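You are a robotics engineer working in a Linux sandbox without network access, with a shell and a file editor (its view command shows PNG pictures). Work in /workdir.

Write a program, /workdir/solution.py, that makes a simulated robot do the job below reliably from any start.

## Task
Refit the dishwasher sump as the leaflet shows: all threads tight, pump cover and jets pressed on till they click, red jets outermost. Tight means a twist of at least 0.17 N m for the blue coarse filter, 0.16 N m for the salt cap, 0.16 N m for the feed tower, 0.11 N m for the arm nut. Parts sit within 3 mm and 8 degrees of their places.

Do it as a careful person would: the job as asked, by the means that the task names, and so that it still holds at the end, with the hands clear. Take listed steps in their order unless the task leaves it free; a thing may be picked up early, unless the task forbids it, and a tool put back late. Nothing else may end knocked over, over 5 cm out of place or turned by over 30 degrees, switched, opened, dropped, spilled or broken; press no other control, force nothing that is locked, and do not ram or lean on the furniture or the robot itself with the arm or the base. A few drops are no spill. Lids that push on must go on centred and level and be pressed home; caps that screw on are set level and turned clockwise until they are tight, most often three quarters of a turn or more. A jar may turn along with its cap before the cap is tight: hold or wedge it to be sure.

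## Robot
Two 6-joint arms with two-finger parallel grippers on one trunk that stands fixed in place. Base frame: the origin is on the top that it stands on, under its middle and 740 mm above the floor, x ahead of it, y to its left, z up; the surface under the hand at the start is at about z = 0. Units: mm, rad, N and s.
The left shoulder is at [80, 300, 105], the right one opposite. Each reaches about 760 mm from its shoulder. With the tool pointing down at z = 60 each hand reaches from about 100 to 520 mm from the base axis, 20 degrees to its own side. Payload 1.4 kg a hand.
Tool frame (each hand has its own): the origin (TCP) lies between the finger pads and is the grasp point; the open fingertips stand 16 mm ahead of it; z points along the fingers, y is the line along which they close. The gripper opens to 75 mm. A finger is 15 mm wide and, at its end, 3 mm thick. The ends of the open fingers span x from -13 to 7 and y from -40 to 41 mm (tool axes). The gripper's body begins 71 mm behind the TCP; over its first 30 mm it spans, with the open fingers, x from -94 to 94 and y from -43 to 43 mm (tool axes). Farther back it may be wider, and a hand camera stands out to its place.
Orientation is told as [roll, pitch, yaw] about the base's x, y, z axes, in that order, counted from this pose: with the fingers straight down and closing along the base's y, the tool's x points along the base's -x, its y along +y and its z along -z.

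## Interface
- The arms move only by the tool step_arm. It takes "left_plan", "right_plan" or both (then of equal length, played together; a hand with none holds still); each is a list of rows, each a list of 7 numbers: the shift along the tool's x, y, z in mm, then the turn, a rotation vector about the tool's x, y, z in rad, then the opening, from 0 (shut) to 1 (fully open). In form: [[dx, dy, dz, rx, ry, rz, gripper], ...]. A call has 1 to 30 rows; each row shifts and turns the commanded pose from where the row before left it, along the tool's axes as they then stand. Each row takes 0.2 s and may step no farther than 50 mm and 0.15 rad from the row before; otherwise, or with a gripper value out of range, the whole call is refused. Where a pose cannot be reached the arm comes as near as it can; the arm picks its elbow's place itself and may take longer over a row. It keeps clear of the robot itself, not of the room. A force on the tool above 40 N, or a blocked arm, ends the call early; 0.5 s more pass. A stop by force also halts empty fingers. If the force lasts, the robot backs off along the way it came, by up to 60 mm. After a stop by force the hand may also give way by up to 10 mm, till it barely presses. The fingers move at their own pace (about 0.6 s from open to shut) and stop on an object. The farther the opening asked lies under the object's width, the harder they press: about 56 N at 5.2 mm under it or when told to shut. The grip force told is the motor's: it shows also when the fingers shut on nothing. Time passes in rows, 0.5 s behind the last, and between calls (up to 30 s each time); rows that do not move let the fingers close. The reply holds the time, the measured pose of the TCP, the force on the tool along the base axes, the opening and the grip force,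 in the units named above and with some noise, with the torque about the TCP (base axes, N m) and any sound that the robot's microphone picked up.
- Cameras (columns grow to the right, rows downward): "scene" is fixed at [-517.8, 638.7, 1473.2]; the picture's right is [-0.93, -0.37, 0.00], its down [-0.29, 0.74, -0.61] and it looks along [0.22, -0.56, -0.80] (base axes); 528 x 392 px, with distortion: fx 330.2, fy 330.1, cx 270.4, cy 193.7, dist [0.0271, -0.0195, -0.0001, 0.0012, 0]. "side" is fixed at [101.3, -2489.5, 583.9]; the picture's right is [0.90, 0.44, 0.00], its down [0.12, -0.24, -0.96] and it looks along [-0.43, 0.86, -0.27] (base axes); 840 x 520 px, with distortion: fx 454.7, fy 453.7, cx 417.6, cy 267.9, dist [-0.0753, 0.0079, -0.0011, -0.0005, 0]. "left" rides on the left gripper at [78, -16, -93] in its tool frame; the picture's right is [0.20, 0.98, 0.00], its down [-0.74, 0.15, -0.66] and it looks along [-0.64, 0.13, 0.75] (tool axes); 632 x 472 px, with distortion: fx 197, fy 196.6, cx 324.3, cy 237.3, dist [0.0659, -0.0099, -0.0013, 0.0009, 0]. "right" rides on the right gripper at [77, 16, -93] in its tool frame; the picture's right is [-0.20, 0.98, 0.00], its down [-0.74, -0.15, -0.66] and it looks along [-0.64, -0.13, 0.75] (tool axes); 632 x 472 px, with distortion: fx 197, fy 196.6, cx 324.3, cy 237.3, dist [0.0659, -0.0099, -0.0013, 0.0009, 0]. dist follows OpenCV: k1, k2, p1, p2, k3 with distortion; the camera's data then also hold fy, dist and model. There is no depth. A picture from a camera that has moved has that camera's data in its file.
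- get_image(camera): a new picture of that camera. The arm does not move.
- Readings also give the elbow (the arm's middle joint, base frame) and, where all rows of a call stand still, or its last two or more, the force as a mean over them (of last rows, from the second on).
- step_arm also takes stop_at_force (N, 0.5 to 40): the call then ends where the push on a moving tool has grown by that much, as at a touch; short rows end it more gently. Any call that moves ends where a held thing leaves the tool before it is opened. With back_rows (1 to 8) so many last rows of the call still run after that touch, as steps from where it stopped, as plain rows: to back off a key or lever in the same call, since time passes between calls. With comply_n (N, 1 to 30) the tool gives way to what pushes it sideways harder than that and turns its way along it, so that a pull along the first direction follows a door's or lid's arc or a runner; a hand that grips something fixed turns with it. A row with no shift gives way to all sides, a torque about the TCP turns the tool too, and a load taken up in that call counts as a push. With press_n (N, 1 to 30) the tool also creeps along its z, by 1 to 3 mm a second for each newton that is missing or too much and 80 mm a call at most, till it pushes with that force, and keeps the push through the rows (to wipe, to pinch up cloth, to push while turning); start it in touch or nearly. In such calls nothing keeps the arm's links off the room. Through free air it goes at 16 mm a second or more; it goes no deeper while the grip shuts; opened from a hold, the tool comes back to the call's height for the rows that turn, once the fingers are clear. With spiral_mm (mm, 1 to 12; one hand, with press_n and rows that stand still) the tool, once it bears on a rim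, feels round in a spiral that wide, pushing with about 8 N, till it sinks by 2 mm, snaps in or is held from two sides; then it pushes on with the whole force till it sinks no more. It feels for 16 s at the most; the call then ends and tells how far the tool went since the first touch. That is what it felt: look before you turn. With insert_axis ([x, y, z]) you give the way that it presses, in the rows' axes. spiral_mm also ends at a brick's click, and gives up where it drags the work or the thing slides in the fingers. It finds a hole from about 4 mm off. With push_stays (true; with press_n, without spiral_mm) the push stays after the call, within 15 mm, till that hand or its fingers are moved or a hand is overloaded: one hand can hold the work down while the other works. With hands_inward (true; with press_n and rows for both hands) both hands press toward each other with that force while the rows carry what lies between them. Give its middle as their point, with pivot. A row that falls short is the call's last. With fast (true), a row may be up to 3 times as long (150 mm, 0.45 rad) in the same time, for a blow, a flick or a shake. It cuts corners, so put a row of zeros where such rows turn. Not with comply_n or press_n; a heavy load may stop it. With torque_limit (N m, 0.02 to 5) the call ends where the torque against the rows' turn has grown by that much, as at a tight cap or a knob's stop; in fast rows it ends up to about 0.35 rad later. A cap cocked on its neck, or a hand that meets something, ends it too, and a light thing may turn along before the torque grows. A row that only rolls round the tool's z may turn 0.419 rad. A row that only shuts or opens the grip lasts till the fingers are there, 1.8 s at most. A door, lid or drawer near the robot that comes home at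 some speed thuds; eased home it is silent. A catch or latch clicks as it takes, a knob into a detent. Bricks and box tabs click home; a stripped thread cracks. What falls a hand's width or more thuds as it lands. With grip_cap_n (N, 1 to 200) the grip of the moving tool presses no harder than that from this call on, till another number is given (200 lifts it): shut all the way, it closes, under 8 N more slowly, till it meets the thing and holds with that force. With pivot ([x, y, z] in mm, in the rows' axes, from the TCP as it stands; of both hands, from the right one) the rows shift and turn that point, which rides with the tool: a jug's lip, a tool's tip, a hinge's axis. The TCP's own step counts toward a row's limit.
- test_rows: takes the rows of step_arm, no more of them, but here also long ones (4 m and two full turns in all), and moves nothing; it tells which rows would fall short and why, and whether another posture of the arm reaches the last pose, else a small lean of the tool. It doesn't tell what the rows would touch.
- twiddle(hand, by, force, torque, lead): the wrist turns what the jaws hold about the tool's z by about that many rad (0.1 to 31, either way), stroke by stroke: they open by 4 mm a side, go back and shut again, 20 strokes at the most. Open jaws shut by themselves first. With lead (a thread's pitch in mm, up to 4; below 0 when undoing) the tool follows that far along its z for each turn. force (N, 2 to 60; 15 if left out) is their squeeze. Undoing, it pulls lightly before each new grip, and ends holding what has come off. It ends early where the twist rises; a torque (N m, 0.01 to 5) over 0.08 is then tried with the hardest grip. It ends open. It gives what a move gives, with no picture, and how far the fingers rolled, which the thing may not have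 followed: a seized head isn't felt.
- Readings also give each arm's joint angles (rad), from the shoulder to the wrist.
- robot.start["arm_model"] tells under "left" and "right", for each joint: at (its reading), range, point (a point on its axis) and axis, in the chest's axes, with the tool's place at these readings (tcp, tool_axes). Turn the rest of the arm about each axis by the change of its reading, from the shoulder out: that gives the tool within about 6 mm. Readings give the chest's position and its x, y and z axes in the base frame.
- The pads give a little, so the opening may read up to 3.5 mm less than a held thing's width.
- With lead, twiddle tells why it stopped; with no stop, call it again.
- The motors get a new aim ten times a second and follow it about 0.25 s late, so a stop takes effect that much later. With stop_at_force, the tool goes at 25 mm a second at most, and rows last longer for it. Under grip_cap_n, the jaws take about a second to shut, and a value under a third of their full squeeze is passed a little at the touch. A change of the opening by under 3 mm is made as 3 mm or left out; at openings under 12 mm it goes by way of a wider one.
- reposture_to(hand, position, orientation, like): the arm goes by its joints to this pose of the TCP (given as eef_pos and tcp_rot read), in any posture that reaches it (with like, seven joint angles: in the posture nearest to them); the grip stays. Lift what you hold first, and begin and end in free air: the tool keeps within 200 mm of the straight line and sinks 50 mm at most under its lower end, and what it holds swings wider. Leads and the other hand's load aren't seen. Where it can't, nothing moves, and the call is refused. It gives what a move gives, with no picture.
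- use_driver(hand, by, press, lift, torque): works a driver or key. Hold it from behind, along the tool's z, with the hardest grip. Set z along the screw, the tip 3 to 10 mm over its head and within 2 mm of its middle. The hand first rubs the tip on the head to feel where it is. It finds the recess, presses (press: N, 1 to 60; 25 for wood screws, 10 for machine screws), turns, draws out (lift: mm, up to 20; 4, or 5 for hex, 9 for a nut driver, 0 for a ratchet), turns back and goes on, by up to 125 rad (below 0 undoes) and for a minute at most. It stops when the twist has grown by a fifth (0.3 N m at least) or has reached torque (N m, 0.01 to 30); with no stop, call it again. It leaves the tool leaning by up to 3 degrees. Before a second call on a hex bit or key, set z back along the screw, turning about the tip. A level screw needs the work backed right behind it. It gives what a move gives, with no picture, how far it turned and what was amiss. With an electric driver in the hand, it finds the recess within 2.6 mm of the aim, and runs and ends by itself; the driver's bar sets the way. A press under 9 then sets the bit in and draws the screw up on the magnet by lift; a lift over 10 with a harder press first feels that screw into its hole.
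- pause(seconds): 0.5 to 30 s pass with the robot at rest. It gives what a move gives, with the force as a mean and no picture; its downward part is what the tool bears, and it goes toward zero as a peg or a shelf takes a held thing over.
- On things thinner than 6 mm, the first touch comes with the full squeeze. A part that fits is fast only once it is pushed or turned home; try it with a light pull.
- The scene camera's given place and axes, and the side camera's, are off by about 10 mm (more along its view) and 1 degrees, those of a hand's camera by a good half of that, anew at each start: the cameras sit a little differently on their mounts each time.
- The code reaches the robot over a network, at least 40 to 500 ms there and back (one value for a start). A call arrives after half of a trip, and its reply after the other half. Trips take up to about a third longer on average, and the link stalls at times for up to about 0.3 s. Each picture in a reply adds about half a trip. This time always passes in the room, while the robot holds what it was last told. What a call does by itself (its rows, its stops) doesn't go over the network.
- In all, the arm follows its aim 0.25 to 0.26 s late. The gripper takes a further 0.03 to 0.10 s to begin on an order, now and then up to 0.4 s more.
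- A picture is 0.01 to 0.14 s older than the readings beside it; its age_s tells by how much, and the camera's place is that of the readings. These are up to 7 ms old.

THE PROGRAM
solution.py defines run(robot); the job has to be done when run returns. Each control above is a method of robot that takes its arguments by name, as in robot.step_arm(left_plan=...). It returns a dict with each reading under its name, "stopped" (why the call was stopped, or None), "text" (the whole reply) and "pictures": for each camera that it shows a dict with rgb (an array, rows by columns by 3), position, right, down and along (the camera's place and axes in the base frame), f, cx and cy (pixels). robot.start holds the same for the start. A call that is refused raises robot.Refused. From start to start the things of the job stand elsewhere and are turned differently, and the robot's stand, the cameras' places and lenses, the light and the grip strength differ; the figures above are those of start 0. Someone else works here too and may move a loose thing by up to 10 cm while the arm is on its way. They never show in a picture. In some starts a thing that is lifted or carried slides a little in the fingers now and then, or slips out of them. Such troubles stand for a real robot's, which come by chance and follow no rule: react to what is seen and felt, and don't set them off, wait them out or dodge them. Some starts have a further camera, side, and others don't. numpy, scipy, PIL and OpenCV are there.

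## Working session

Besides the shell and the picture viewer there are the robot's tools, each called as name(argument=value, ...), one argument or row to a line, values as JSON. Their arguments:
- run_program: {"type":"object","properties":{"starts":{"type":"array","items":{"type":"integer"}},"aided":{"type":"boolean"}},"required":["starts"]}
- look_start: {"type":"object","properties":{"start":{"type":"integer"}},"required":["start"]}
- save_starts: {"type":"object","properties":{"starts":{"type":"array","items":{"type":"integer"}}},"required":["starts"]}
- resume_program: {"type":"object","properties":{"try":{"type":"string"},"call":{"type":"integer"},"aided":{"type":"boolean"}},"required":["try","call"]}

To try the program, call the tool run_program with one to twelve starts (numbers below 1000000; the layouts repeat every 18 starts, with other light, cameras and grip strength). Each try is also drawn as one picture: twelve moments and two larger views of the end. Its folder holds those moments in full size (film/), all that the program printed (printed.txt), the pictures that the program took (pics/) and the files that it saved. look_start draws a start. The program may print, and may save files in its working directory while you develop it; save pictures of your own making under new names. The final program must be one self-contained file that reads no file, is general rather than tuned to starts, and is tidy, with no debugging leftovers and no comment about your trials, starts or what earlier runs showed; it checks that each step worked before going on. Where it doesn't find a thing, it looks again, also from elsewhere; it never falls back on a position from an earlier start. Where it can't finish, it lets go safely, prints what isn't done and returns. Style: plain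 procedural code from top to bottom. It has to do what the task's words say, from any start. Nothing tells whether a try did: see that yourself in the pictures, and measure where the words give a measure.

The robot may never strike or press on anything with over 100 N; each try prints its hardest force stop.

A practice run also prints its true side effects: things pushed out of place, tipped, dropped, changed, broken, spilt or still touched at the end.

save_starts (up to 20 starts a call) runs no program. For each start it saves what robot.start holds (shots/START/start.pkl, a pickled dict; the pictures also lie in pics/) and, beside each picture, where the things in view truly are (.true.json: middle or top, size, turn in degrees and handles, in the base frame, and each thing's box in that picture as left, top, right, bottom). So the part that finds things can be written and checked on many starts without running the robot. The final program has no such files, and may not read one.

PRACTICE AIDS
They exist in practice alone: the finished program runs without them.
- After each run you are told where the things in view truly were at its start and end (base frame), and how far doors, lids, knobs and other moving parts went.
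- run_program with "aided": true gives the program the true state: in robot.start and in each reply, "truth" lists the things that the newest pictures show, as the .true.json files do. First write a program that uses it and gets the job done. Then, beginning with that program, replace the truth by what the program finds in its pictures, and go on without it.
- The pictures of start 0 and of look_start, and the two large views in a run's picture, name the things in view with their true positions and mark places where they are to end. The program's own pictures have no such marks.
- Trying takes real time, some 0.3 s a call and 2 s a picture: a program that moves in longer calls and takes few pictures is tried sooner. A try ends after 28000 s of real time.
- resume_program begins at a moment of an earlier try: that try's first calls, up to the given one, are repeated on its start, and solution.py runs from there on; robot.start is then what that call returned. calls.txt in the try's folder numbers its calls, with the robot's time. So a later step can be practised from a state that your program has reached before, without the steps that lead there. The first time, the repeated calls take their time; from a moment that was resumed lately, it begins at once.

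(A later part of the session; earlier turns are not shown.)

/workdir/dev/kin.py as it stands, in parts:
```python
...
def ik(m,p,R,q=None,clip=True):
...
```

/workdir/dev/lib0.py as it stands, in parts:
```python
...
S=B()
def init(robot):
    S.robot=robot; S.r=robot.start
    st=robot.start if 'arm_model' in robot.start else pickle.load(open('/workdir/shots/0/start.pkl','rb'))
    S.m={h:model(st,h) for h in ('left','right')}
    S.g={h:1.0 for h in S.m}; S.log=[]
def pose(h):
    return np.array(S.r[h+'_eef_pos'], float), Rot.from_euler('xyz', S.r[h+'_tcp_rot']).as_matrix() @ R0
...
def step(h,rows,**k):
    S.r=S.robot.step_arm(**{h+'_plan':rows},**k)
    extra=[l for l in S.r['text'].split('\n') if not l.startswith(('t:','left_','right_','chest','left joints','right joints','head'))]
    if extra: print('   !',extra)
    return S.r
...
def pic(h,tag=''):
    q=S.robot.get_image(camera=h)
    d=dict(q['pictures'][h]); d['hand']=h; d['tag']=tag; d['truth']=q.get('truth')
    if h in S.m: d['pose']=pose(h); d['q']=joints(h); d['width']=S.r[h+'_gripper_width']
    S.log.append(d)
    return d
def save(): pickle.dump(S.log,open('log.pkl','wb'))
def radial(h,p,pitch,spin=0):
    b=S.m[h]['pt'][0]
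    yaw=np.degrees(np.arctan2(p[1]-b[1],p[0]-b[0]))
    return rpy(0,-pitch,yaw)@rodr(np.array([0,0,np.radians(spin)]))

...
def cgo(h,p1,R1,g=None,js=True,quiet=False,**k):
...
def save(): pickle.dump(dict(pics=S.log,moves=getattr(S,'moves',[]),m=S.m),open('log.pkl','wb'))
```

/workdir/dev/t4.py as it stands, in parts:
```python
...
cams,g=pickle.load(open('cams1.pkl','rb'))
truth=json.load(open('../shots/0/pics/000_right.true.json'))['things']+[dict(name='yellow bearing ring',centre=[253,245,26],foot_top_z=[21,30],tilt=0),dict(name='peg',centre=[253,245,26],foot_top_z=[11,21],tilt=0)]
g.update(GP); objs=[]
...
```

View /workdir/tmp/a.png

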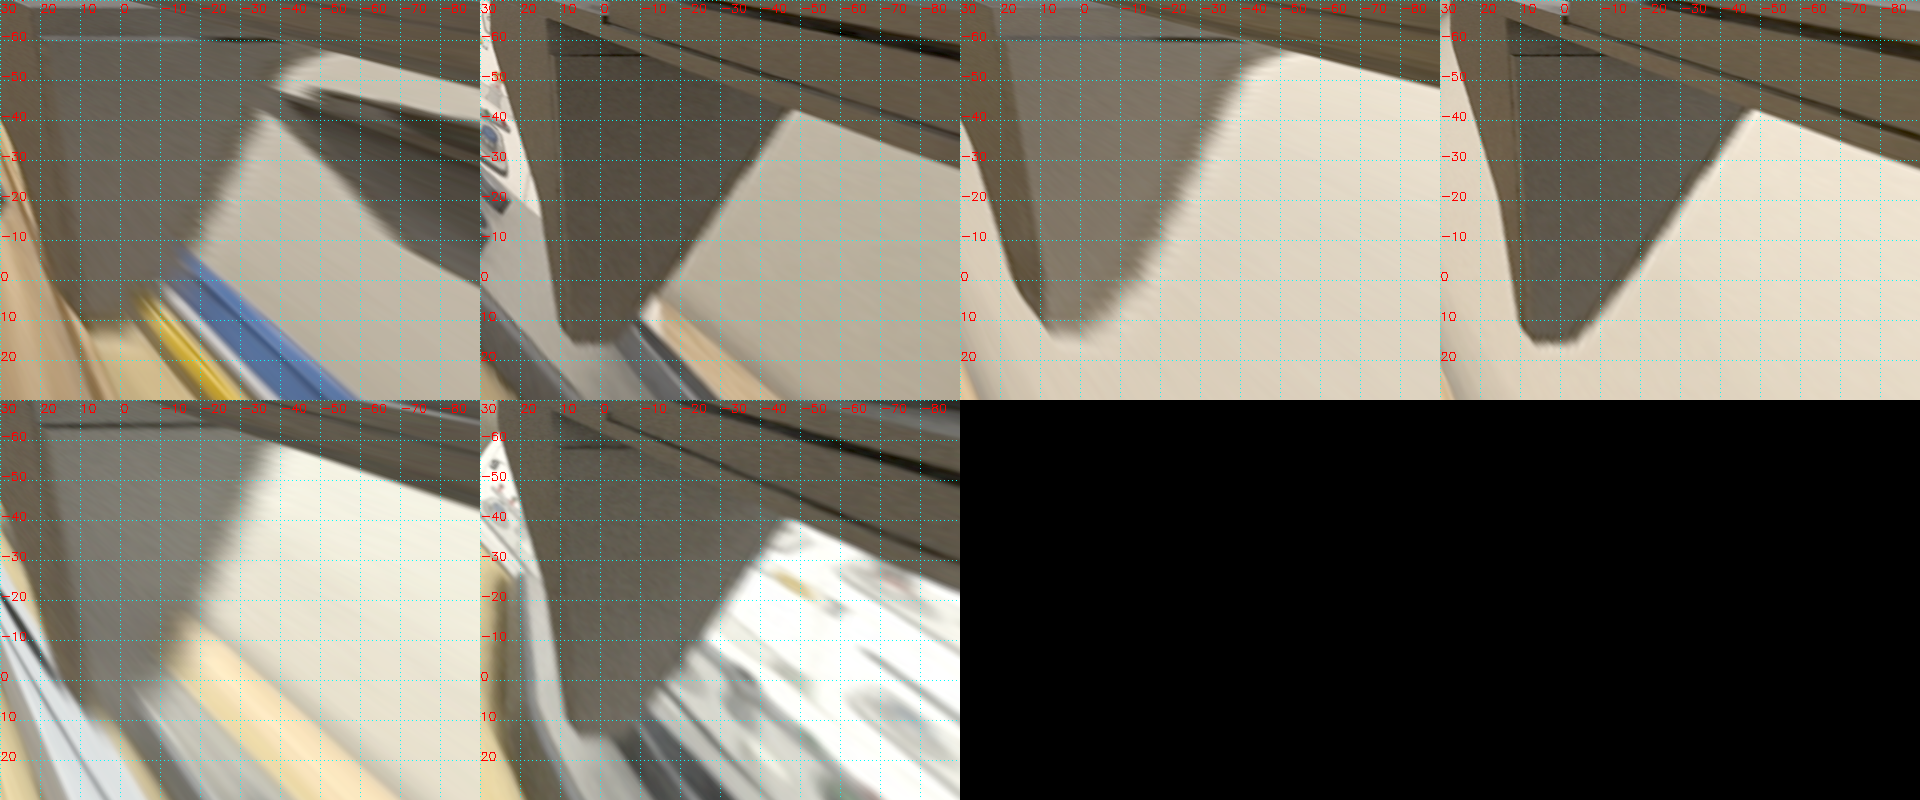

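View /workdir/tmp/b.png

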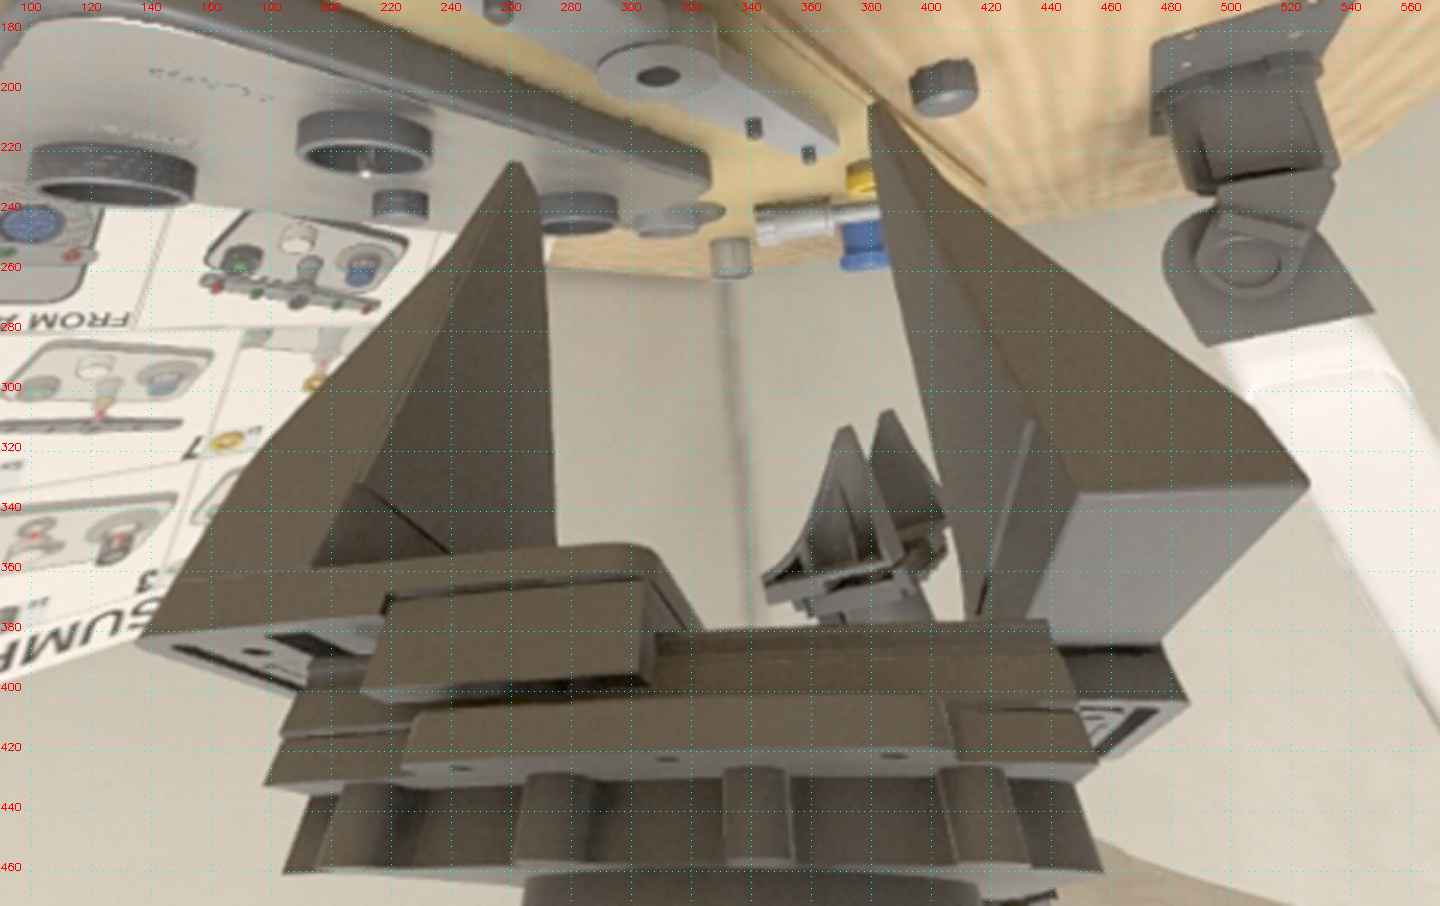

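```bash
cd /workdir/dev; cat > ../solution.py <<'EOF'
import sys; sys.path.insert(0,'/workdir/dev')
from lib0 import *
def run(robot):
    init(robot); t0=time.time()
    things={}
    def note(tr):
        for t in tr or []:
            if 'tilt' in t and t['centre'][2]>0: things[(t['name'],round(t['centre'][0]/8),round(t['centre'][1]/8))]=t
    note(robot.start['truth'])
    def view(h,p,pitch,spin=0,g=None,tag=''):
        if cgo(h,p,radial(h,p,pitch,spin),g,quiet=True): note(pic(h,tag)['truth'])
    def polar(h,a,r,z):
        s=1 if h=='left' else -1
        return np.array([60+r*np.cos(np.radians(a)),s*(300+r*np.sin(np.radians(a))),z])
    for h in ('left','right'):
        p=pose(h)[0]+[0,0,25]; cgo(h,p,radial(h,p,10),js=False,quiet=True)
    for h in ('left','right'):
        for a,r,z,pitch in [(45,280,240,20),(0,280,240,20),(-40,280,240,20),(-65,200,175,0),(-15,160,165,0),(40,160,165,0)]:
            view(h,polar(h,a,r,z),pitch,tag='survey')
        view(h,polar(h,20,250,300),60,g=1,tag='fingers')
        for g in (.6,.3,0):
            S.g[h]=g; step(h,[[0,0,0,0,0,0,g]]*3); pic(h,'fingers')
        cgo(h,polar(h,20,220,200),radial(h,polar(h,20,220,200),15),g=1,quiet=True)
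    for h in ('left','right'):
        ts=[t for t in things.values() if t['size'][0]<300 and t['name']!='dishwasher sump' and (t['centre'][1]>0)==(h=='left')]
        b=S.m[h]['pt'][0]
        seen=[]
        for t in sorted(ts,key=lambda t:np.arctan2(t['centre'][1]-b[1],t['centre'][0]-b[0])):
            if any(np.linalg.norm(np.subtract(t['centre'],s))<5 for s in seen): continue
            seen.append(t['centre'])
            for pitch in (0,10,20,30,45,55):
                R=radial(h,t['centre'],pitch); p=np.array(t['centre'])-R[:,2]*60; p[2]=max(p[2],t['foot_top_z'][1]+35,105)
                if ik(S.m[h],p,R)[1]<.5: break
            if abs(p[1]-S.cmd[h][0][1])+abs(p[0]-S.cmd[h][0][0])>0:
                up=S.cmd[h][0]*[1,1,0]+[0,0,160]; cgo(h,up,radial(h,up,30),quiet=True)
                up=p*[1,1,0]+[0,0,160]; cgo(h,up,radial(h,up,max(pitch,30)),quiet=True)
            view(h,p,pitch,tag=t['name'])
        up=S.cmd[h][0]*[1,1,0]+[0,0,160]; cgo(h,up,radial(h,up,30),quiet=True)
        cgo(h,polar(h,20,220,200),radial(h,polar(h,20,220,200),15),g=1,quiet=True)
    for d in S.log: d['truth']=None
    pickle.dump(list(things.values()),open('things.pkl','wb'))
    save(); print('real',t0,time.time())
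EOF
```

```text
(no output)
```

run_program(
  starts=[1,2,4,5,6,7,11,12,13,14,16,17],
  aided=true,
)

```text
start 1: the program ran to its end; ended at 134 s after 108 calls; force stops 0; side effects: none; picture: runs/006_start1/film.png
truly, at the start (base frame, mm): pump impeller middle [201.0, -411.0, 20.0], turned 35.0 degrees; flat sieve middle [433.0, 195.0, 19.0], turned -90.0 degrees; fine filter middle [475.0, 325.0, 32.0], turned -108.0 degrees; salt strainer middle [343.0, -255.0, 24.0], turned -90.0 degrees; yellow bearing ring middle [253.0, 195.0, 26.0], turned -90.0 degrees; spray arm middle [148.0, -7.0, 13.0], turned -76.0 degrees; pump cover middle [222.0, -213.0, 28.0], turned -46.0 degrees; blue coarse filter middle [322.0, 345.0, 37.0], turned 117.0 degrees; salt cap middle [455.0, -359.0, 27.0], turned -46.0 degrees; feed tower middle [335.0, 194.0, 28.0], turned -105.0 degrees; arm nut middle [195.0, 244.0, 10.0], turned -82.0 degrees; red jet middle [386.0, -218.0, 20.0], turned 171.0 degrees; green jet middle [491.0, -470.0, 9.0], turned -136.0 degrees; green jet middle [434.0, -440.0, 20.0], turned 76.0 degrees; red jet middle [382.0, -426.0, 20.0], turned -26.0 degrees; dishwasher sump middle [400.0, -40.0, 32.0], turned -90.0 degrees
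truly, at the end (base frame, mm): pump impeller middle [201.0, -411.0, 20.0], turned 35.0 degrees; flat sieve middle [433.0, 195.0, 19.0], turned -90.0 degrees; fine filter middle [475.0, 325.0, 32.0], turned -108.0 degrees; salt strainer middle [343.0, -255.0, 24.0], turned -90.0 degrees; yellow bearing ring middle [253.0, 195.0, 26.0], turned -90.0 degrees; spray arm middle [148.0, -7.0, 13.0], turned -76.0 degrees; pump cover middle [222.0, -213.0, 28.0], turned -46.0 degrees; blue coarse filter middle [322.0, 345.0, 37.0], turned 117.0 degrees; salt cap middle [455.0, -359.0, 27.0], turned -46.0 degrees; feed tower middle [335.0, 194.0, 28.0], turned -105.0 degrees; arm nut middle [195.0, 244.0, 10.0], turned -82.0 degrees; red jet middle [386.0, -218.0, 20.0], turned 171.0 degrees; green jet middle [491.0, -470.0, 9.0], turned -136.0 degrees; green jet middle [434.0, -440.0, 20.0], turned 76.0 degrees; red jet middle [382.0, -426.0, 20.0], turned -26.0 degrees; red tea towel middle [366.0, -631.0, 25.0], its own corners [[510.0, -647.0, 1.0], [363.0, -567.0, 3.0], [269.0, -710.0, 1.0], [381.0, -702.0, 1.0]], 21% lying open
real 1798294632.7113485 1798294857.9186735

start 2: the program ran to its end; ended at 153 s after 108 calls; force stops 0; side effects: none; picture: runs/006_start2/film.png
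truly, at the start (base frame, mm): pump impeller middle [172.0, 42.0, 14.0], turned -60.0 degrees; flat sieve middle [457.0, 384.0, 19.0], turned -167.0 degrees; fine filter middle [409.0, 556.0, 32.0], turned 12.0 degrees; salt strainer middle [301.0, -32.0, 24.0], turned -158.0 degrees; yellow bearing ring middle [253.0, 395.0, 26.0], turned -90.0 degrees; spray arm middle [246.0, 160.0, 24.0], turned -90.0 degrees; pump cover middle [194.0, -142.0, 23.0], turned -112.0 degrees; blue coarse filter middle [323.0, 541.0, 37.0], turned -46.0 degrees; salt cap middle [442.0, -273.0, 22.0], turned -70.0 degrees; feed tower middle [356.0, 422.0, 28.0], turned -21.0 degrees; arm nut middle [181.0, 375.0, 10.0], turned -178.0 degrees; green jet middle [461.0, -196.0, 20.0], turned 93.0 degrees; red jet middle [497.0, -106.0, 20.0], turned 113.0 degrees; red tea towel middle [366.0, -431.0, 25.0], its own corners [[510.0, -447.0, 1.0], [363.0, -367.0, 3.0], [269.0, -510.0, 1.0], [381.0, -502.0, 1.0]], 21% lying open; outlet tee middle [346.0, -286.0, -231.0], turned -90.0 degrees; brush pot middle [178.0, 535.0, -242.0], turned -90.0 degrees
truly, at the end (base frame, mm): pump impeller middle [172.0, 42.0, 14.0], turned -60.0 degrees; flat sieve middle [457.0, 384.0, 19.0], turned -167.0 degrees; fine filter middle [409.0, 556.0, 32.0], turned 12.0 degrees; salt strainer middle [301.0, -32.0, 24.0], turned -158.0 degrees; yellow bearing ring middle [253.0, 395.0, 26.0], turned -90.0 degrees; spray arm middle [246.0, 160.0, 24.0], turned -90.0 degrees; pump cover middle [194.0, -142.0, 23.0], turned -112.0 degrees; blue coarse filter middle [323.0, 541.0, 37.0], turned -46.0 degrees; salt cap middle [442.0, -273.0, 22.0], turned -70.0 degrees; feed tower middle [356.0, 422.0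, 28.0], turned -21.0 degrees; arm nut middle [181.0, 375.0, 10.0], turned -178.0 degrees; green jet middle [461.0, -196.0, 20.0], turned 93.0 degrees; red jet middle [497.0, -106.0, 20.0], turned 113.0 degrees; red tea towel middle [366.0, -431.0, 25.0], its own corners [[510.0, -447.0, 1.0], [363.0, -367.0, 3.0], [269.0, -510.0, 1.0], [381.0, -502.0, 1.0]], 21% lying open; beige work board middle [358.0, 160.0, 11.0], turned -90.0 degrees; dishwasher sump middle [400.0, 160.0, 32.0], turned -90.0 degrees
real 1798294636.655878 1798294885.5203068

start 4: the program ran to its end; ended at 134 s after 108 calls; force stops 0; side effects: none; picture: runs/006_start4/film.png
truly, at the start (base frame, mm): pump impeller middle [238.0, -107.0, 25.0], turned 98.0 degrees; flat sieve middle [433.0, 295.0, 19.0], turned -90.0 degrees; fine filter middle [354.0, 471.0, 32.0], turned -101.0 degrees; salt strainer middle [375.0, -127.0, 24.0], turned -132.0 degrees; yellow bearing ring middle [253.0, 295.0, 26.0], turned -90.0 degrees; spray arm middle [245.0, 97.0, 24.0], turned 88.0 degrees; pump cover middle [227.0, -273.0, 28.0], turned -4.0 degrees; blue coarse filter middle [292.0, 372.0, 37.0], turned -26.0 degrees; salt cap middle [322.0, -280.0, 27.0], turned 163.0 degrees; feed tower middle [464.0, 452.0, 27.0], turned -14.0 degrees; red jet middle [530.0, -158.0, 9.0], turned 73.0 degrees; green jet middle [432.0, -329.0, 20.0], turned -133.0 degrees; green jet middle [495.0, -369.0, 8.0], turned 180.0 degrees; red jet middle [482.0, -253.0, 20.0], turned 151.0 degrees; dishwasher sump middle [400.0, 60.0, 32.0], turned -90.0 degrees; red tea towel middle [366.0, -531.0, 25.0], its own corners [[510.0, -547.0, 1.0], [363.0, -467.0, 3.0], [269.0, -610.0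, 1.0], [381.0, -602.0, 1.0]], 21% lying open
truly, at the end (base frame, mm): pump impeller middle [238.0, -107.0, 25.0], turned 98.0 degrees; flat sieve middle [433.0, 295.0, 19.0], turned -90.0 degrees; fine filter middle [354.0, 471.0, 32.0], turned -101.0 degrees; salt strainer middle [375.0, -127.0, 24.0], turned -132.0 degrees; yellow bearing ring middle [253.0, 295.0, 26.0], turned -90.0 degrees; spray arm middle [245.0, 97.0, 24.0], turned 88.0 degrees; pump cover middle [227.0, -273.0, 28.0], turned -4.0 degrees; blue coarse filter middle [292.0, 372.0, 37.0], turned -26.0 degrees; salt cap middle [322.0, -280.0, 27.0], turned 163.0 degrees; feed tower middle [464.0, 452.0, 27.0], turned -14.0 degrees; arm nut middle [152.0, 355.0, 10.0], turned 159.0 degrees; red jet middle [530.0, -158.0, 9.0], turned 73.0 degrees; green jet middle [432.0, -329.0, 20.0], turned -133.0 degrees; green jet middle [495.0, -369.0, 8.0], turned 180.0 degrees; red jet middle [482.0, -253.0, 20.0], turned 151.0 degrees; red tea towel middle [366.0, -531.0, 25.0], its own corners [[510.0, -547.0, 1.0], [363.0, -467.0, 3.0], [269.0, -610.0, 1.0], [381.0, -602.0, 1.0]], 21% lying open
real 1798294677.120982 1798294898.312872

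start 5: the program ran to its end; ended at 136 s after 107 calls; force stops 0; side effects: none; picture: runs/006_start5/film.png
truly, at the start (base frame, mm): pump impeller middle [172.0, -58.0, 14.0], turned 38.0 degrees; flat sieve middle [341.0, 406.0, 19.0], turned -81.0 degrees; fine filter middle [515.0, 441.0, 28.0], turned 2.0 degrees; salt strainer middle [343.0, -55.0, 24.0], turned -90.0 degrees; yellow bearing ring middle [253.0, 395.0, 26.0], turned -90.0 degrees; spray arm middle [219.0, 177.0, 24.0], turned -90.0 degrees; pump cover middle [272.0, -220.0, 28.0], turned 151.0 degrees; blue coarse filter middle [377.0, 517.0, 37.0], turned -167.0 degrees; salt cap middle [426.0, -273.0, 22.0], turned -164.0 degrees; feed tower middle [532.0, 716.0, 17.0], turned 68.0 degrees; arm nut middle [162.0, 392.0, 10.0], turned 143.0 degrees; red jet middle [458.0, -14.0, 20.0], turned -77.0 degrees; green jet middle [523.0, -206.0, 9.0], turned -63.0 degrees; green jet middle [298.0, -76.0, 20.0], turned 138.0 degrees; red jet middle [392.0, -139.0, 20.0], turned -171.0 degrees; red tea towel middle [366.0, -431.0, 25.0], its own corners [[510.0, -447.0, 1.0], [363.0, -367.0, 3.0], [269.0, -510.0, 1.0], [381.0, -502.0, 1.0]], 21% lying open
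truly, at the end (base frame, mm): pump impeller middle [172.0, -58.0, 14.0], turned 38.0 degrees; flat sieve middle [341.0, 406.0, 19.0], turned -81.0 degrees; fine filter middle [515.0, 441.0, 28.0], turned 2.0 degrees; salt strainer middle [343.0, -55.0, 24.0], turned -90.0 degrees; yellow bearing ring middle [253.0, 395.0, 26.0], turned -90.0 degrees; spray arm middle [219.0, 177.0, 24.0], turned -90.0 degrees; pump cover middle [272.0, -220.0, 28.0], turned 151.0 degrees; blue coarse filter middle [377.0, 517.0, 37.0], turned -167.0 degrees; salt cap middle [426.0, -273.0, 22.0], turned -164.0 degrees; feed tower middle [532.0, 716.0, 17.0], turned 68.0 degrees; arm nut middle [162.0, 392.0, 10.0], turned 143.0 degrees; red jet middle [458.0, -14.0, 20.0], turned -77.0 degrees; green jet middle [523.0, -206.0, 9.0], turned -63.0 degrees; green jet middle [298.0, -76.0, 20.0], turned 138.0 degrees; red jet middle [392.0, -139.0, 20.0], turned -171.0 degrees; red tea towel middle [366.0, -431.0, 25.0], its own corners [[510.0, -447.0, 1.0], [363.0, -367.0, 3.0], [269.0, -510.0, 1.0], [381.0, -502.0, 1.0]], 21% lying open
unreachable [500.16 687.95 160.  ] 46.88197251441994
real 1798294731.3656456 1798294934.6549065

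start 6: the program ran to its end; ended at 131 s after 108 calls; force stops 0; side effects: none; picture: runs/006_start6/film.png
truly, at the start (base frame, mm): pump impeller middle [156.0, -79.0, 14.0], turned 33.0 degrees; flat sieve middle [433.0, 295.0, 19.0], turned -90.0 degrees; fine filter middle [330.0, 525.0, 23.0], turned -174.0 degrees; salt strainer middle [343.0, -155.0, 24.0], turned -90.0 degrees; spray arm middle [246.0, 60.0, 24.0], turned -90.0 degrees; pump cover middle [273.0, -188.0, 28.0], turned 51.0 degrees; blue coarse filter middle [420.0, 446.0, 37.0], turned -127.0 degrees; salt cap middle [296.0, -312.0, 27.0], turned -161.0 degrees; feed tower middle [327.0, 281.0, 28.0], turned -105.0 degrees; arm nut middle [223.0, 247.0, 21.0], turned -99.0 degrees; red jet middle [493.0, -130.0, 20.0], turned -68.0 degrees; green jet middle [409.0, -182.0, 20.0], turned -113.0 degrees; green jet middle [388.0, -411.0, 8.0], turned -9.0 degrees; red jet middle [441.0, -342.0, 20.0], turned -115.0 degrees; dishwasher sump middle [400.0, 60.0, 32.0], turned -90.0 degrees; red tea towel middle [366.0, -531.0, 25.0], its own corners [[510.0, -547.0, 1.0], [363.0, -467.0, 3.0], [269.0, -610.0, 1.0], [381.0, -602.0, 1.0]], 21% lying open
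truly, at the end (base frame, mm): pump impeller middle [156.0, -79.0, 14.0], turned 33.0 degrees; flat sieve middle [433.0, 295.0, 19.0], turned -90.0 degrees; fine filter middle [330.0, 525.0, 23.0], turned -174.0 degrees; salt strainer middle [343.0, -155.0, 24.0], turned -90.0 degrees; spray arm middle [246.0, 60.0, 24.0], turned -90.0 degrees; pump cover middle [273.0, -188.0, 28.0], turned 51.0 degrees; blue coarse filter middle [420.0, 446.0, 37.0], turned -127.0 degrees; salt cap middle [296.0, -312.0, 27.0], turned -161.0 degrees; feed tower middle [327.0, 281.0, 28.0], turned -105.0 degrees; arm nut middle [223.0, 247.0, 21.0], turned -99.0 degrees; red jet middle [493.0, -130.0, 20.0], turned -68.0 degrees; green jet middle [409.0, -182.0, 20.0], turned -113.0 degrees; green jet middle [388.0, -411.0, 8.0], turned -9.0 degrees; red jet middle [441.0, -342.0, 20.0], turned -115.0 degrees; red tea towel middle [366.0, -531.0, 25.0], its own corners [[510.0, -547.0, 1.0], [363.0, -467.0, 3.0], [269.0, -610.0, 1.0], [381.0, -602.0, 1.0]], 21% lying open; beige work board middle [358.0, 60.0, 11.0], turned -90.0 degrees
real 1798294636.3726754 1798294861.7545028

start 7: the program ran to its end; ended at 114 s after 108 calls; force stops 0; side effects: none; picture: runs/006_start7/film.png
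truly, at the start (base frame, mm): pump impeller middle [162.0, 85.0, 14.0], turned -43.0 degrees; flat sieve middle [433.0, 295.0, 19.0], turned -90.0 degrees; fine filter middle [403.0, 390.0, 32.0], turned -173.0 degrees; salt strainer middle [399.0, -123.0, 24.0], turned -135.0 degrees; yellow bearing ring middle [253.0, 295.0, 26.0], turned -90.0 degrees; spray arm middle [246.0, 60.0, 24.0], turned -90.0 degrees; pump cover middle [172.0, -84.0, 17.0], turned 2.0 degrees; blue coarse filter middle [294.0, 459.0, 37.0], turned -37.0 degrees; salt cap middle [479.0, -350.0, 27.0], turned -159.0 degrees; feed tower middle [502.0, 470.0, 27.0], turned 47.0 degrees; arm nut middle [148.0, 312.0, 10.0], turned 9.0 degrees; red jet middle [456.0, -105.0, 20.0], turned 26.0 degrees; green jet middle [401.0, -170.0, 20.0], turned -90.0 degrees; green jet middle [298.0, -175.0, 20.0], turned 155.0 degrees; red jet middle [410.0, -378.0, 9.0], turned -36.0 degrees; dishwasher sump middle [400.0, 60.0, 32.0], turned -90.0 degrees
truly, at the end (base frame, mm): pump impeller middle [162.0, 85.0, 14.0], turned -43.0 degrees; flat sieve middle [433.0, 295.0, 19.0], turned -90.0 degrees; fine filter middle [403.0, 390.0, 32.0], turned -173.0 degrees; salt strainer middle [399.0, -123.0, 24.0], turned -135.0 degrees; spray arm middle [246.0, 60.0, 24.0], turned -90.0 degrees; pump cover middle [172.0, -84.0, 17.0], turned 2.0 degrees; blue coarse filter middle [294.0, 459.0, 37.0], turned -37.0 degrees; salt cap middle [479.0, -350.0, 27.0], turned -159.0 degrees; feed tower middle [502.0, 470.0, 27.0], turned 47.0 degrees; arm nut middle [148.0, 312.0, 10.0], turned 9.0 degrees; red jet middle [456.0, -105.0, 20.0], turned 26.0 degrees; green jet middle [401.0, -170.0, 20.0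], turned -90.0 degrees; green jet middle [298.0, -175.0, 20.0], turned 155.0 degrees; red jet middle [410.0, -378.0, 9.0], turned -36.0 degrees; red tea towel middle [366.0, -531.0, 25.0], its own corners [[510.0, -547.0, 1.0], [363.0, -467.0, 3.0], [269.0, -610.0, 1.0], [381.0, -602.0, 1.0]], 21% lying open; beige work board middle [358.0, 60.0, 11.0], turned -90.0 degrees
   ! ["left hand out of reach, approached as far as the arm can: row 3 (row 3: the arm would meet the robot's body; short by 9.0 mm and 0.087 rad)"]
real 1798294678.3368444 1798294881.186765

start 11: the program ran to its end; ended at 111 s after 108 calls; force stops 0; side effects: none; picture: runs/006_start11/film.png
truly, at the start (base frame, mm): pump impeller middle [249.0, -175.0, 25.0], turned 25.0 degrees; flat sieve middle [433.0, 245.0, 19.0], turned -90.0 degrees; fine filter middle [438.0, 355.0, 32.0], turned -90.0 degrees; salt strainer middle [343.0, -205.0, 24.0], turned -90.0 degrees; spray arm middle [203.0, 67.0, 22.0], turned -110.0 degrees; pump cover middle [229.0, -345.0, 28.0], turned 114.0 degrees; blue coarse filter middle [332.0, 401.0, 37.0], turned 114.0 degrees; salt cap middle [360.0, -336.0, 27.0], turned 11.0 degrees; feed tower middle [418.0, 417.0, 28.0], turned 149.0 degrees; arm nut middle [251.0, 356.0, 21.0], turned -27.0 degrees; red jet middle [392.0, -170.0, 20.0], turned 118.0 degrees; green jet middle [501.0, -372.0, 20.0], turned 4.0 degrees; green jet middle [355.0, -245.0, 20.0], turned -173.0 degrees; red jet middle [297.0, -272.0, 20.0], turned 67.0 degrees; dishwasher sump middle [400.0, 10.0, 32.0], turned -90.0 degrees; red tea towel middle [366.0, -581.0, 25.0], its own corners [[510.0, -597.0, 1.0], [363.0, -517.0, 3.0], [269.0, -660.0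, 1.0], [381.0, -652.0, 1.0]], 21% lying open
truly, at the end (base frame, mm): pump impeller middle [249.0, -175.0, 25.0], turned 25.0 degrees; flat sieve middle [433.0, 245.0, 19.0], turned -90.0 degrees; fine filter middle [438.0, 355.0, 32.0], turned -90.0 degrees; salt strainer middle [343.0, -205.0, 24.0], turned -90.0 degrees; spray arm middle [203.0, 67.0, 22.0], turned -110.0 degrees; pump cover middle [229.0, -345.0, 28.0], turned 114.0 degrees; blue coarse filter middle [332.0, 401.0, 37.0], turned 114.0 degrees; salt cap middle [360.0, -336.0, 27.0], turned 11.0 degrees; feed tower middle [418.0, 417.0, 28.0], turned 149.0 degrees; arm nut middle [251.0, 356.0, 21.0], turned -27.0 degrees; red jet middle [392.0, -170.0, 20.0], turned 118.0 degrees; green jet middle [501.0, -372.0, 20.0], turned 4.0 degrees; green jet middle [355.0, -245.0, 20.0], turned -173.0 degrees; red jet middle [297.0, -272.0, 20.0], turned 67.0 degrees; red tea towel middle [366.0, -581.0, 25.0], its own corners [[510.0, -597.0, 1.0], [363.0, -517.0, 3.0], [269.0, -660.0, 1.0], [381.0, -652.0, 1.0]], 21% lying open; tidy rail middle [256.0, 330.0, -231.0], turned -90.0 degrees
real 1798294673.1994684 1798294874.5880227

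start 12: the program ran to its end; ended at 118 s after 108 calls; force stops 0; side effects: none; picture: runs/006_start12/film.png
truly, at the start (base frame, mm): pump impeller middle [177.0, 23.0, 14.0], turned 60.0 degrees; flat sieve middle [433.0, 395.0, 19.0], turned -90.0 degrees; fine filter middle [358.0, 622.0, 23.0], turned 174.0 degrees; salt strainer middle [343.0, -55.0, 24.0], turned -90.0 degrees; yellow bearing ring middle [253.0, 395.0, 26.0], turned -90.0 degrees; spray arm middle [246.0, 160.0, 24.0], turned -90.0 degrees; pump cover middle [218.0, -155.0, 28.0], turned 154.0 degrees; blue coarse filter middle [301.0, 487.0, 37.0], turned 17.0 degrees; salt cap middle [509.0, -234.0, 25.0], turned -136.0 degrees; feed tower middle [333.0, 415.0, 63.0], turned -90.0 degrees; arm nut middle [170.0, 335.0, 10.0], turned -109.0 degrees; red jet middle [451.0, -48.0, 20.0], turned -102.0 degrees; green jet middle [343.0, -143.0, 20.0], turned 85.0 degrees; green jet middle [413.0, -86.0, 20.0], turned 169.0 degrees; red jet middle [313.0, -218.0, 20.0], turned 42.0 degrees; red tea towel middle [366.0, -431.0, 25.0], its own corners [[510.0, -447.0, 1.0], [363.0, -367.0, 3.0], [269.0, -510.0, 1.0], [381.0, -502.0, 1.0]], 21% lying open
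truly, at the end (base frame, mm): pump impeller middle [177.0, 23.0, 14.0], turned 60.0 degrees; flat sieve middle [433.0, 395.0, 19.0], turned -90.0 degrees; fine filter middle [358.0, 622.0, 23.0], turned 174.0 degrees; salt strainer middle [343.0, -55.0, 24.0], turned -90.0 degrees; yellow bearing ring middle [253.0, 395.0, 26.0], turned -90.0 degrees; spray arm middle [246.0, 160.0, 24.0], turned -90.0 degrees; pump cover middle [218.0, -155.0, 28.0], turned 154.0 degrees; blue coarse filter middle [301.0, 487.0, 37.0], turned 17.0 degrees; salt cap middle [509.0, -234.0, 25.0], turned -136.0 degrees; feed tower middle [333.0, 415.0, 63.0], turned -90.0 degrees; arm nut middle [170.0, 335.0, 10.0], turned -109.0 degrees; red jet middle [451.0, -48.0, 20.0], turned -102.0 degrees; green jet middle [343.0, -143.0, 20.0], turned 85.0 degrees; green jet middle [413.0, -86.0, 20.0], turned 169.0 degrees; red jet middle [313.0, -218.0, 20.0], turned 42.0 degrees; red tea towel middle [366.0, -431.0, 25.0], its own corners [[510.0, -447.0, 1.0], [363.0, -367.0, 3.0], [269.0, -510.0, 1.0], [381.0, -502.0, 1.0]], 21% lying open
real 1798294631.2171774 1798294845.7191372

start 13: the program ran to its end; ended at 140 s after 108 calls; force stops 0; side effects: none; picture: runs/006_start13/film.png
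truly, at the start (base frame, mm): pump impeller middle [150.0, -410.0, 19.0], turned -102.0 degrees; flat sieve middle [383.0, 195.0, 19.0], turned -90.0 degrees; fine filter middle [417.0, 393.0, 27.0], turned 26.0 degrees; salt strainer middle [286.0, -232.0, 24.0], turned 6.0 degrees; yellow bearing ring middle [203.0, 195.0, 26.0], turned -90.0 degrees; spray arm middle [196.0, -40.0, 24.0], turned -90.0 degrees; pump cover middle [117.0, -167.0, 17.0], turned -149.0 degrees; blue coarse filter middle [356.0, 295.0, 37.0], turned 12.0 degrees; salt cap middle [295.0, -331.0, 27.0], turned 38.0 degrees; feed tower middle [265.0, 385.0, 27.0], turned 92.0 degrees; arm nut middle [125.0, 241.0, 10.0], turned -26.0 degrees; red jet middle [398.0, -230.0, 20.0], turned -90.0 degrees; green jet middle [349.0, -261.0, 20.0], turned 103.0 degrees; green jet middle [443.0, -287.0, 20.0], turned -179.0 degrees; red jet middle [425.0, -443.0, 20.0], turned -33.0 degrees; sump leaflet middle [570.0, -100.0, 133.0], turned -90.0 degrees
truly, at the end (base frame, mm): pump impeller middle [150.0, -410.0, 19.0], turned -102.0 degrees; flat sieve middle [383.0, 195.0, 19.0], turned -90.0 degrees; fine filter middle [417.0, 393.0, 27.0], turned 26.0 degrees; salt strainer middle [286.0, -232.0, 24.0], turned 6.0 degrees; yellow bearing ring middle [203.0, 195.0, 26.0], turned -90.0 degrees; spray arm middle [196.0, -40.0, 24.0], turned -90.0 degrees; pump cover middle [117.0, -167.0, 17.0], turned -149.0 degrees; blue coarse filter middle [356.0, 295.0, 37.0], turned 12.0 degrees; salt cap middle [295.0, -331.0, 27.0], turned 38.0 degrees; feed tower middle [265.0, 385.0, 27.0], turned 92.0 degrees; arm nut middle [125.0, 241.0, 10.0], turned -26.0 degrees; red jet middle [398.0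, -230.0, 20.0], turned -90.0 degrees; green jet middle [349.0, -261.0, 20.0], turned 103.0 degrees; green jet middle [443.0, -287.0, 20.0], turned -179.0 degrees; red jet middle [425.0, -443.0, 20.0], turned -33.0 degrees; red tea towel middle [316.0, -631.0, 25.0], its own corners [[460.0, -647.0, 1.0], [313.0, -567.0, 3.0], [219.0, -710.0, 1.0], [331.0, -702.0, 1.0]], 21% lying open
   ! ["left hand out of reach, approached as far as the arm can: row 3 (row 3: the arm would meet the robot's body; short by 8.0 mm and 0.07 rad)"]
real 1798294732.0673184 1798294939.7975023

start 14: the program ran to its end; ended at 111 s after 108 calls; force stops 0; side effects: none; picture: runs/006_start14/film.png
truly, at the start (base frame, mm): pump impeller middle [177.0, 9.0, 14.0], turned -162.0 degrees; flat sieve middle [433.0, 345.0, 19.0], turned -90.0 degrees; fine filter middle [494.0, 446.0, 32.0], turned -20.0 degrees; salt strainer middle [479.0, -79.0, 24.0], turned -64.0 degrees; yellow bearing ring middle [253.0, 345.0, 26.0], turned -90.0 degrees; spray arm middle [246.0, 110.0, 24.0], turned -90.0 degrees; pump cover middle [162.0, -203.0, 17.0], turned -126.0 degrees; blue coarse filter middle [393.0, 569.0, 22.0], turned 17.0 degrees; salt cap middle [424.0, -206.0, 27.0], turned -127.0 degrees; feed tower middle [295.0, 435.0, 28.0], turned -9.0 degrees; arm nut middle [198.0, 356.0, 15.0], turned -89.0 degrees; red jet middle [412.0, -86.0, 20.0], turned 149.0 degrees; green jet middle [396.0, -297.0, 20.0], turned 12.0 degrees; green jet middle [532.0, -308.0, 9.0], turned 65.0 degrees; red tea towel middle [366.0, -481.0, 25.0], its own corners [[510.0, -497.0, 1.0], [363.0, -417.0, 3.0], [269.0, -560.0, 1.0], [381.0, -552.0, 1.0]], 21% lying open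; outlet tee middle [346.0, -336.0, -231.0], turned -90.0 degrees
truly, at the end (base frame, mm): pump impeller middle [177.0, 9.0, 14.0], turned -162.0 degrees; flat sieve middle [433.0, 345.0, 19.0], turned -90.0 degrees; fine filter middle [494.0, 446.0, 32.0], turned -20.0 degrees; salt strainer middle [479.0, -79.0, 24.0], turned -64.0 degrees; yellow bearing ring middle [253.0, 345.0, 26.0], turned -90.0 degrees; spray arm middle [246.0, 110.0, 24.0], turned -90.0 degrees; pump cover middle [162.0, -203.0, 17.0], turned -126.0 degrees; blue coarse filter middle [393.0, 569.0, 22.0], turned 17.0 degrees; salt cap middle [424.0, -206.0, 27.0], turned -127.0 degrees; feed tower middle [295.0, 435.0, 28.0], turned -9.0 degrees; arm nut middle [198.0, 356.0, 15.0], turned -89.0 degrees; red jet middle [412.0, -86.0, 20.0], turned 149.0 degrees; green jet middle [396.0, -297.0, 20.0], turned 12.0 degrees; green jet middle [532.0, -308.0, 9.0], turned 65.0 degrees; red jet middle [515.0, -233.0, 8.0], turned 88.0 degrees; red tea towel middle [366.0, -481.0, 25.0], its own corners [[510.0, -497.0, 1.0], [363.0, -417.0, 3.0], [269.0, -560.0, 1.0], [381.0, -552.0, 1.0]], 21% lying open
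real 1798294724.0225048 1798294909.3563414

start 16: the program ran to its end; ended at 151 s after 106 calls; force stops 0; side effects: none; picture: runs/006_start16/film.png
truly, at the start (base frame, mm): pump impeller middle [203.0, -3.0, 21.0], turned 178.0 degrees; flat sieve middle [433.0, 495.0, 19.0], turned -90.0 degrees; fine filter middle [521.0, 641.0, 27.0], turned -149.0 degrees; salt strainer middle [450.0, 64.0, 24.0], turned 55.0 degrees; yellow bearing ring middle [253.0, 495.0, 26.0], turned -90.0 degrees; spray arm middle [217.0, 317.0, 24.0], turned -89.0 degrees; pump cover middle [194.0, -74.0, 23.0], turned -68.0 degrees; blue coarse filter middle [403.0, 705.0, 22.0], turned 36.0 degrees; salt cap middle [344.0, -11.0, 27.0], turned -4.0 degrees; feed tower middle [331.0, 593.0, 28.0], turned 106.0 degrees; arm nut middle [176.0, 508.0, 10.0], turned -97.0 degrees; red jet middle [521.0, 49.0, 8.0], turned 88.0 degrees; green jet middle [482.0, 2.0, 20.0], turned 141.0 degrees; green jet middle [407.0, -168.0, 9.0], turned -139.0 degrees; red jet middle [416.0, -101.0, 20.0], turned -25.0 degrees; dishwasher sump middle [400.0, 260.0, 32.0], turned -90.0 degrees
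truly, at the end (base frame, mm): pump impeller middle [203.0, -3.0, 21.0], turned 178.0 degrees; flat sieve middle [433.0, 495.0, 19.0], turned -90.0 degrees; fine filter middle [521.0, 641.0, 27.0], turned -149.0 degrees; salt strainer middle [450.0, 64.0, 24.0], turned 55.0 degrees; yellow bearing ring middle [253.0, 495.0, 26.0], turned -90.0 degrees; spray arm middle [217.0, 317.0, 24.0], turned -89.0 degrees; pump cover middle [194.0, -74.0, 23.0], turned -68.0 degrees; blue coarse filter middle [403.0, 705.0, 22.0], turned 36.0 degrees; salt cap middle [344.0, -11.0, 27.0], turned -4.0 degrees; feed tower middle [331.0, 593.0, 28.0], turned 106.0 degrees; arm nut middle [176.0, 508.0, 10.0], turned -97.0 degrees; red jet middle [521.0, 49.0, 8.0], turned 88.0 degrees; green jet middle [482.0, 2.0, 20.0], turned 141.0 degrees; green jet middle [407.0, -168.0, 9.0], turned -139.0 degrees; red jet middle [416.0, -101.0, 20.0], turned -25.0 degrees; red tea towel middle [366.0, -331.0, 25.0], its own corners [[510.0, -347.0, 1.0], [363.0, -267.0, 3.0], [269.0, -410.0, 1.0], [381.0, -402.0, 1.0]], 21% lying open
unreachable [496.88 623.16 160.  ] 10.90295726393273
unreachable [496.88 623.15 160.  ] 10.898565591285207
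real 1798294678.6169453 1798294906.7881112

start 17: the program ran to its end; ended at 128 s after 108 calls; force stops 0; side effects: none; picture: runs/006_start17/film.png
truly, at the start (base frame, mm): pump impeller middle [252.0, 22.0, 25.0], turned -52.0 degrees; flat sieve middle [433.0, 495.0, 19.0], turned -90.0 degrees; fine filter middle [337.0, 604.0, 32.0], turned -176.0 degrees; salt strainer middle [356.0, 43.0, 24.0], turned -36.0 degrees; yellow bearing ring middle [253.0, 495.0, 26.0], turned -90.0 degrees; spray arm middle [204.0, 225.0, 20.0], turned -95.0 degrees; pump cover middle [188.0, -79.0, 22.0], turned 170.0 degrees; blue coarse filter middle [437.0, 704.0, 22.0], turned -175.0 degrees; salt cap middle [290.0, -105.0, 27.0], turned 119.0 degrees; feed tower middle [364.0, 678.0, 27.0], turned 122.0 degrees; arm nut middle [171.0, 590.0, 10.0], turned -14.0 degrees; red jet middle [471.0, 71.0, 20.0], turned -96.0 degrees; green jet middle [404.0, -52.0, 20.0], turned -127.0 degrees; green jet middle [515.0, -74.0, 9.0], turned 168.0 degrees; red jet middle [427.0, -155.0, 20.0], turned 38.0 degrees; dishwasher sump middle [400.0, 260.0, 32.0], turned -90.0 degrees
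truly, at the end (base frame, mm): pump impeller middle [252.0, 22.0, 25.0], turned -52.0 degrees; flat sieve middle [433.0, 495.0, 19.0], turned -90.0 degrees; fine filter middle [337.0, 604.0, 32.0], turned -176.0 degrees; salt strainer middle [356.0, 43.0, 24.0], turned -36.0 degrees; yellow bearing ring middle [253.0, 495.0, 26.0], turned -90.0 degrees; spray arm middle [204.0, 225.0, 20.0], turned -95.0 degrees; pump cover middle [188.0, -79.0, 22.0], turned 170.0 degrees; blue coarse filter middle [437.0, 704.0, 22.0], turned -175.0 degrees; salt cap middle [290.0, -105.0, 27.0], turned 119.0 degrees; feed tower middle [364.0, 678.0, 27.0], turned 122.0 degrees; arm nut middle [171.0, 590.0, 10.0], turned -14.0 degrees; green jet middle [515.0, -74.0, 9.0], turned 168.0 degrees; red jet middle [427.0, -155.0, 20.0], turned 38.0 degrees; red tea towel middle [366.0, -331.0, 25.0], its own corners [[510.0, -347.0, 1.0], [363.0, -267.0, 3.0], [269.0, -410.0, 1.0], [381.0, -402.0, 1.0]], 21% lying open; beige work board middle [358.0, 260.0, 11.0], turned -90.0 degrees; dishwasher sump middle [400.0, 260.0, 32.0], turned -90.0 degrees
real 1798294732.3596873 1798294932.690029
```

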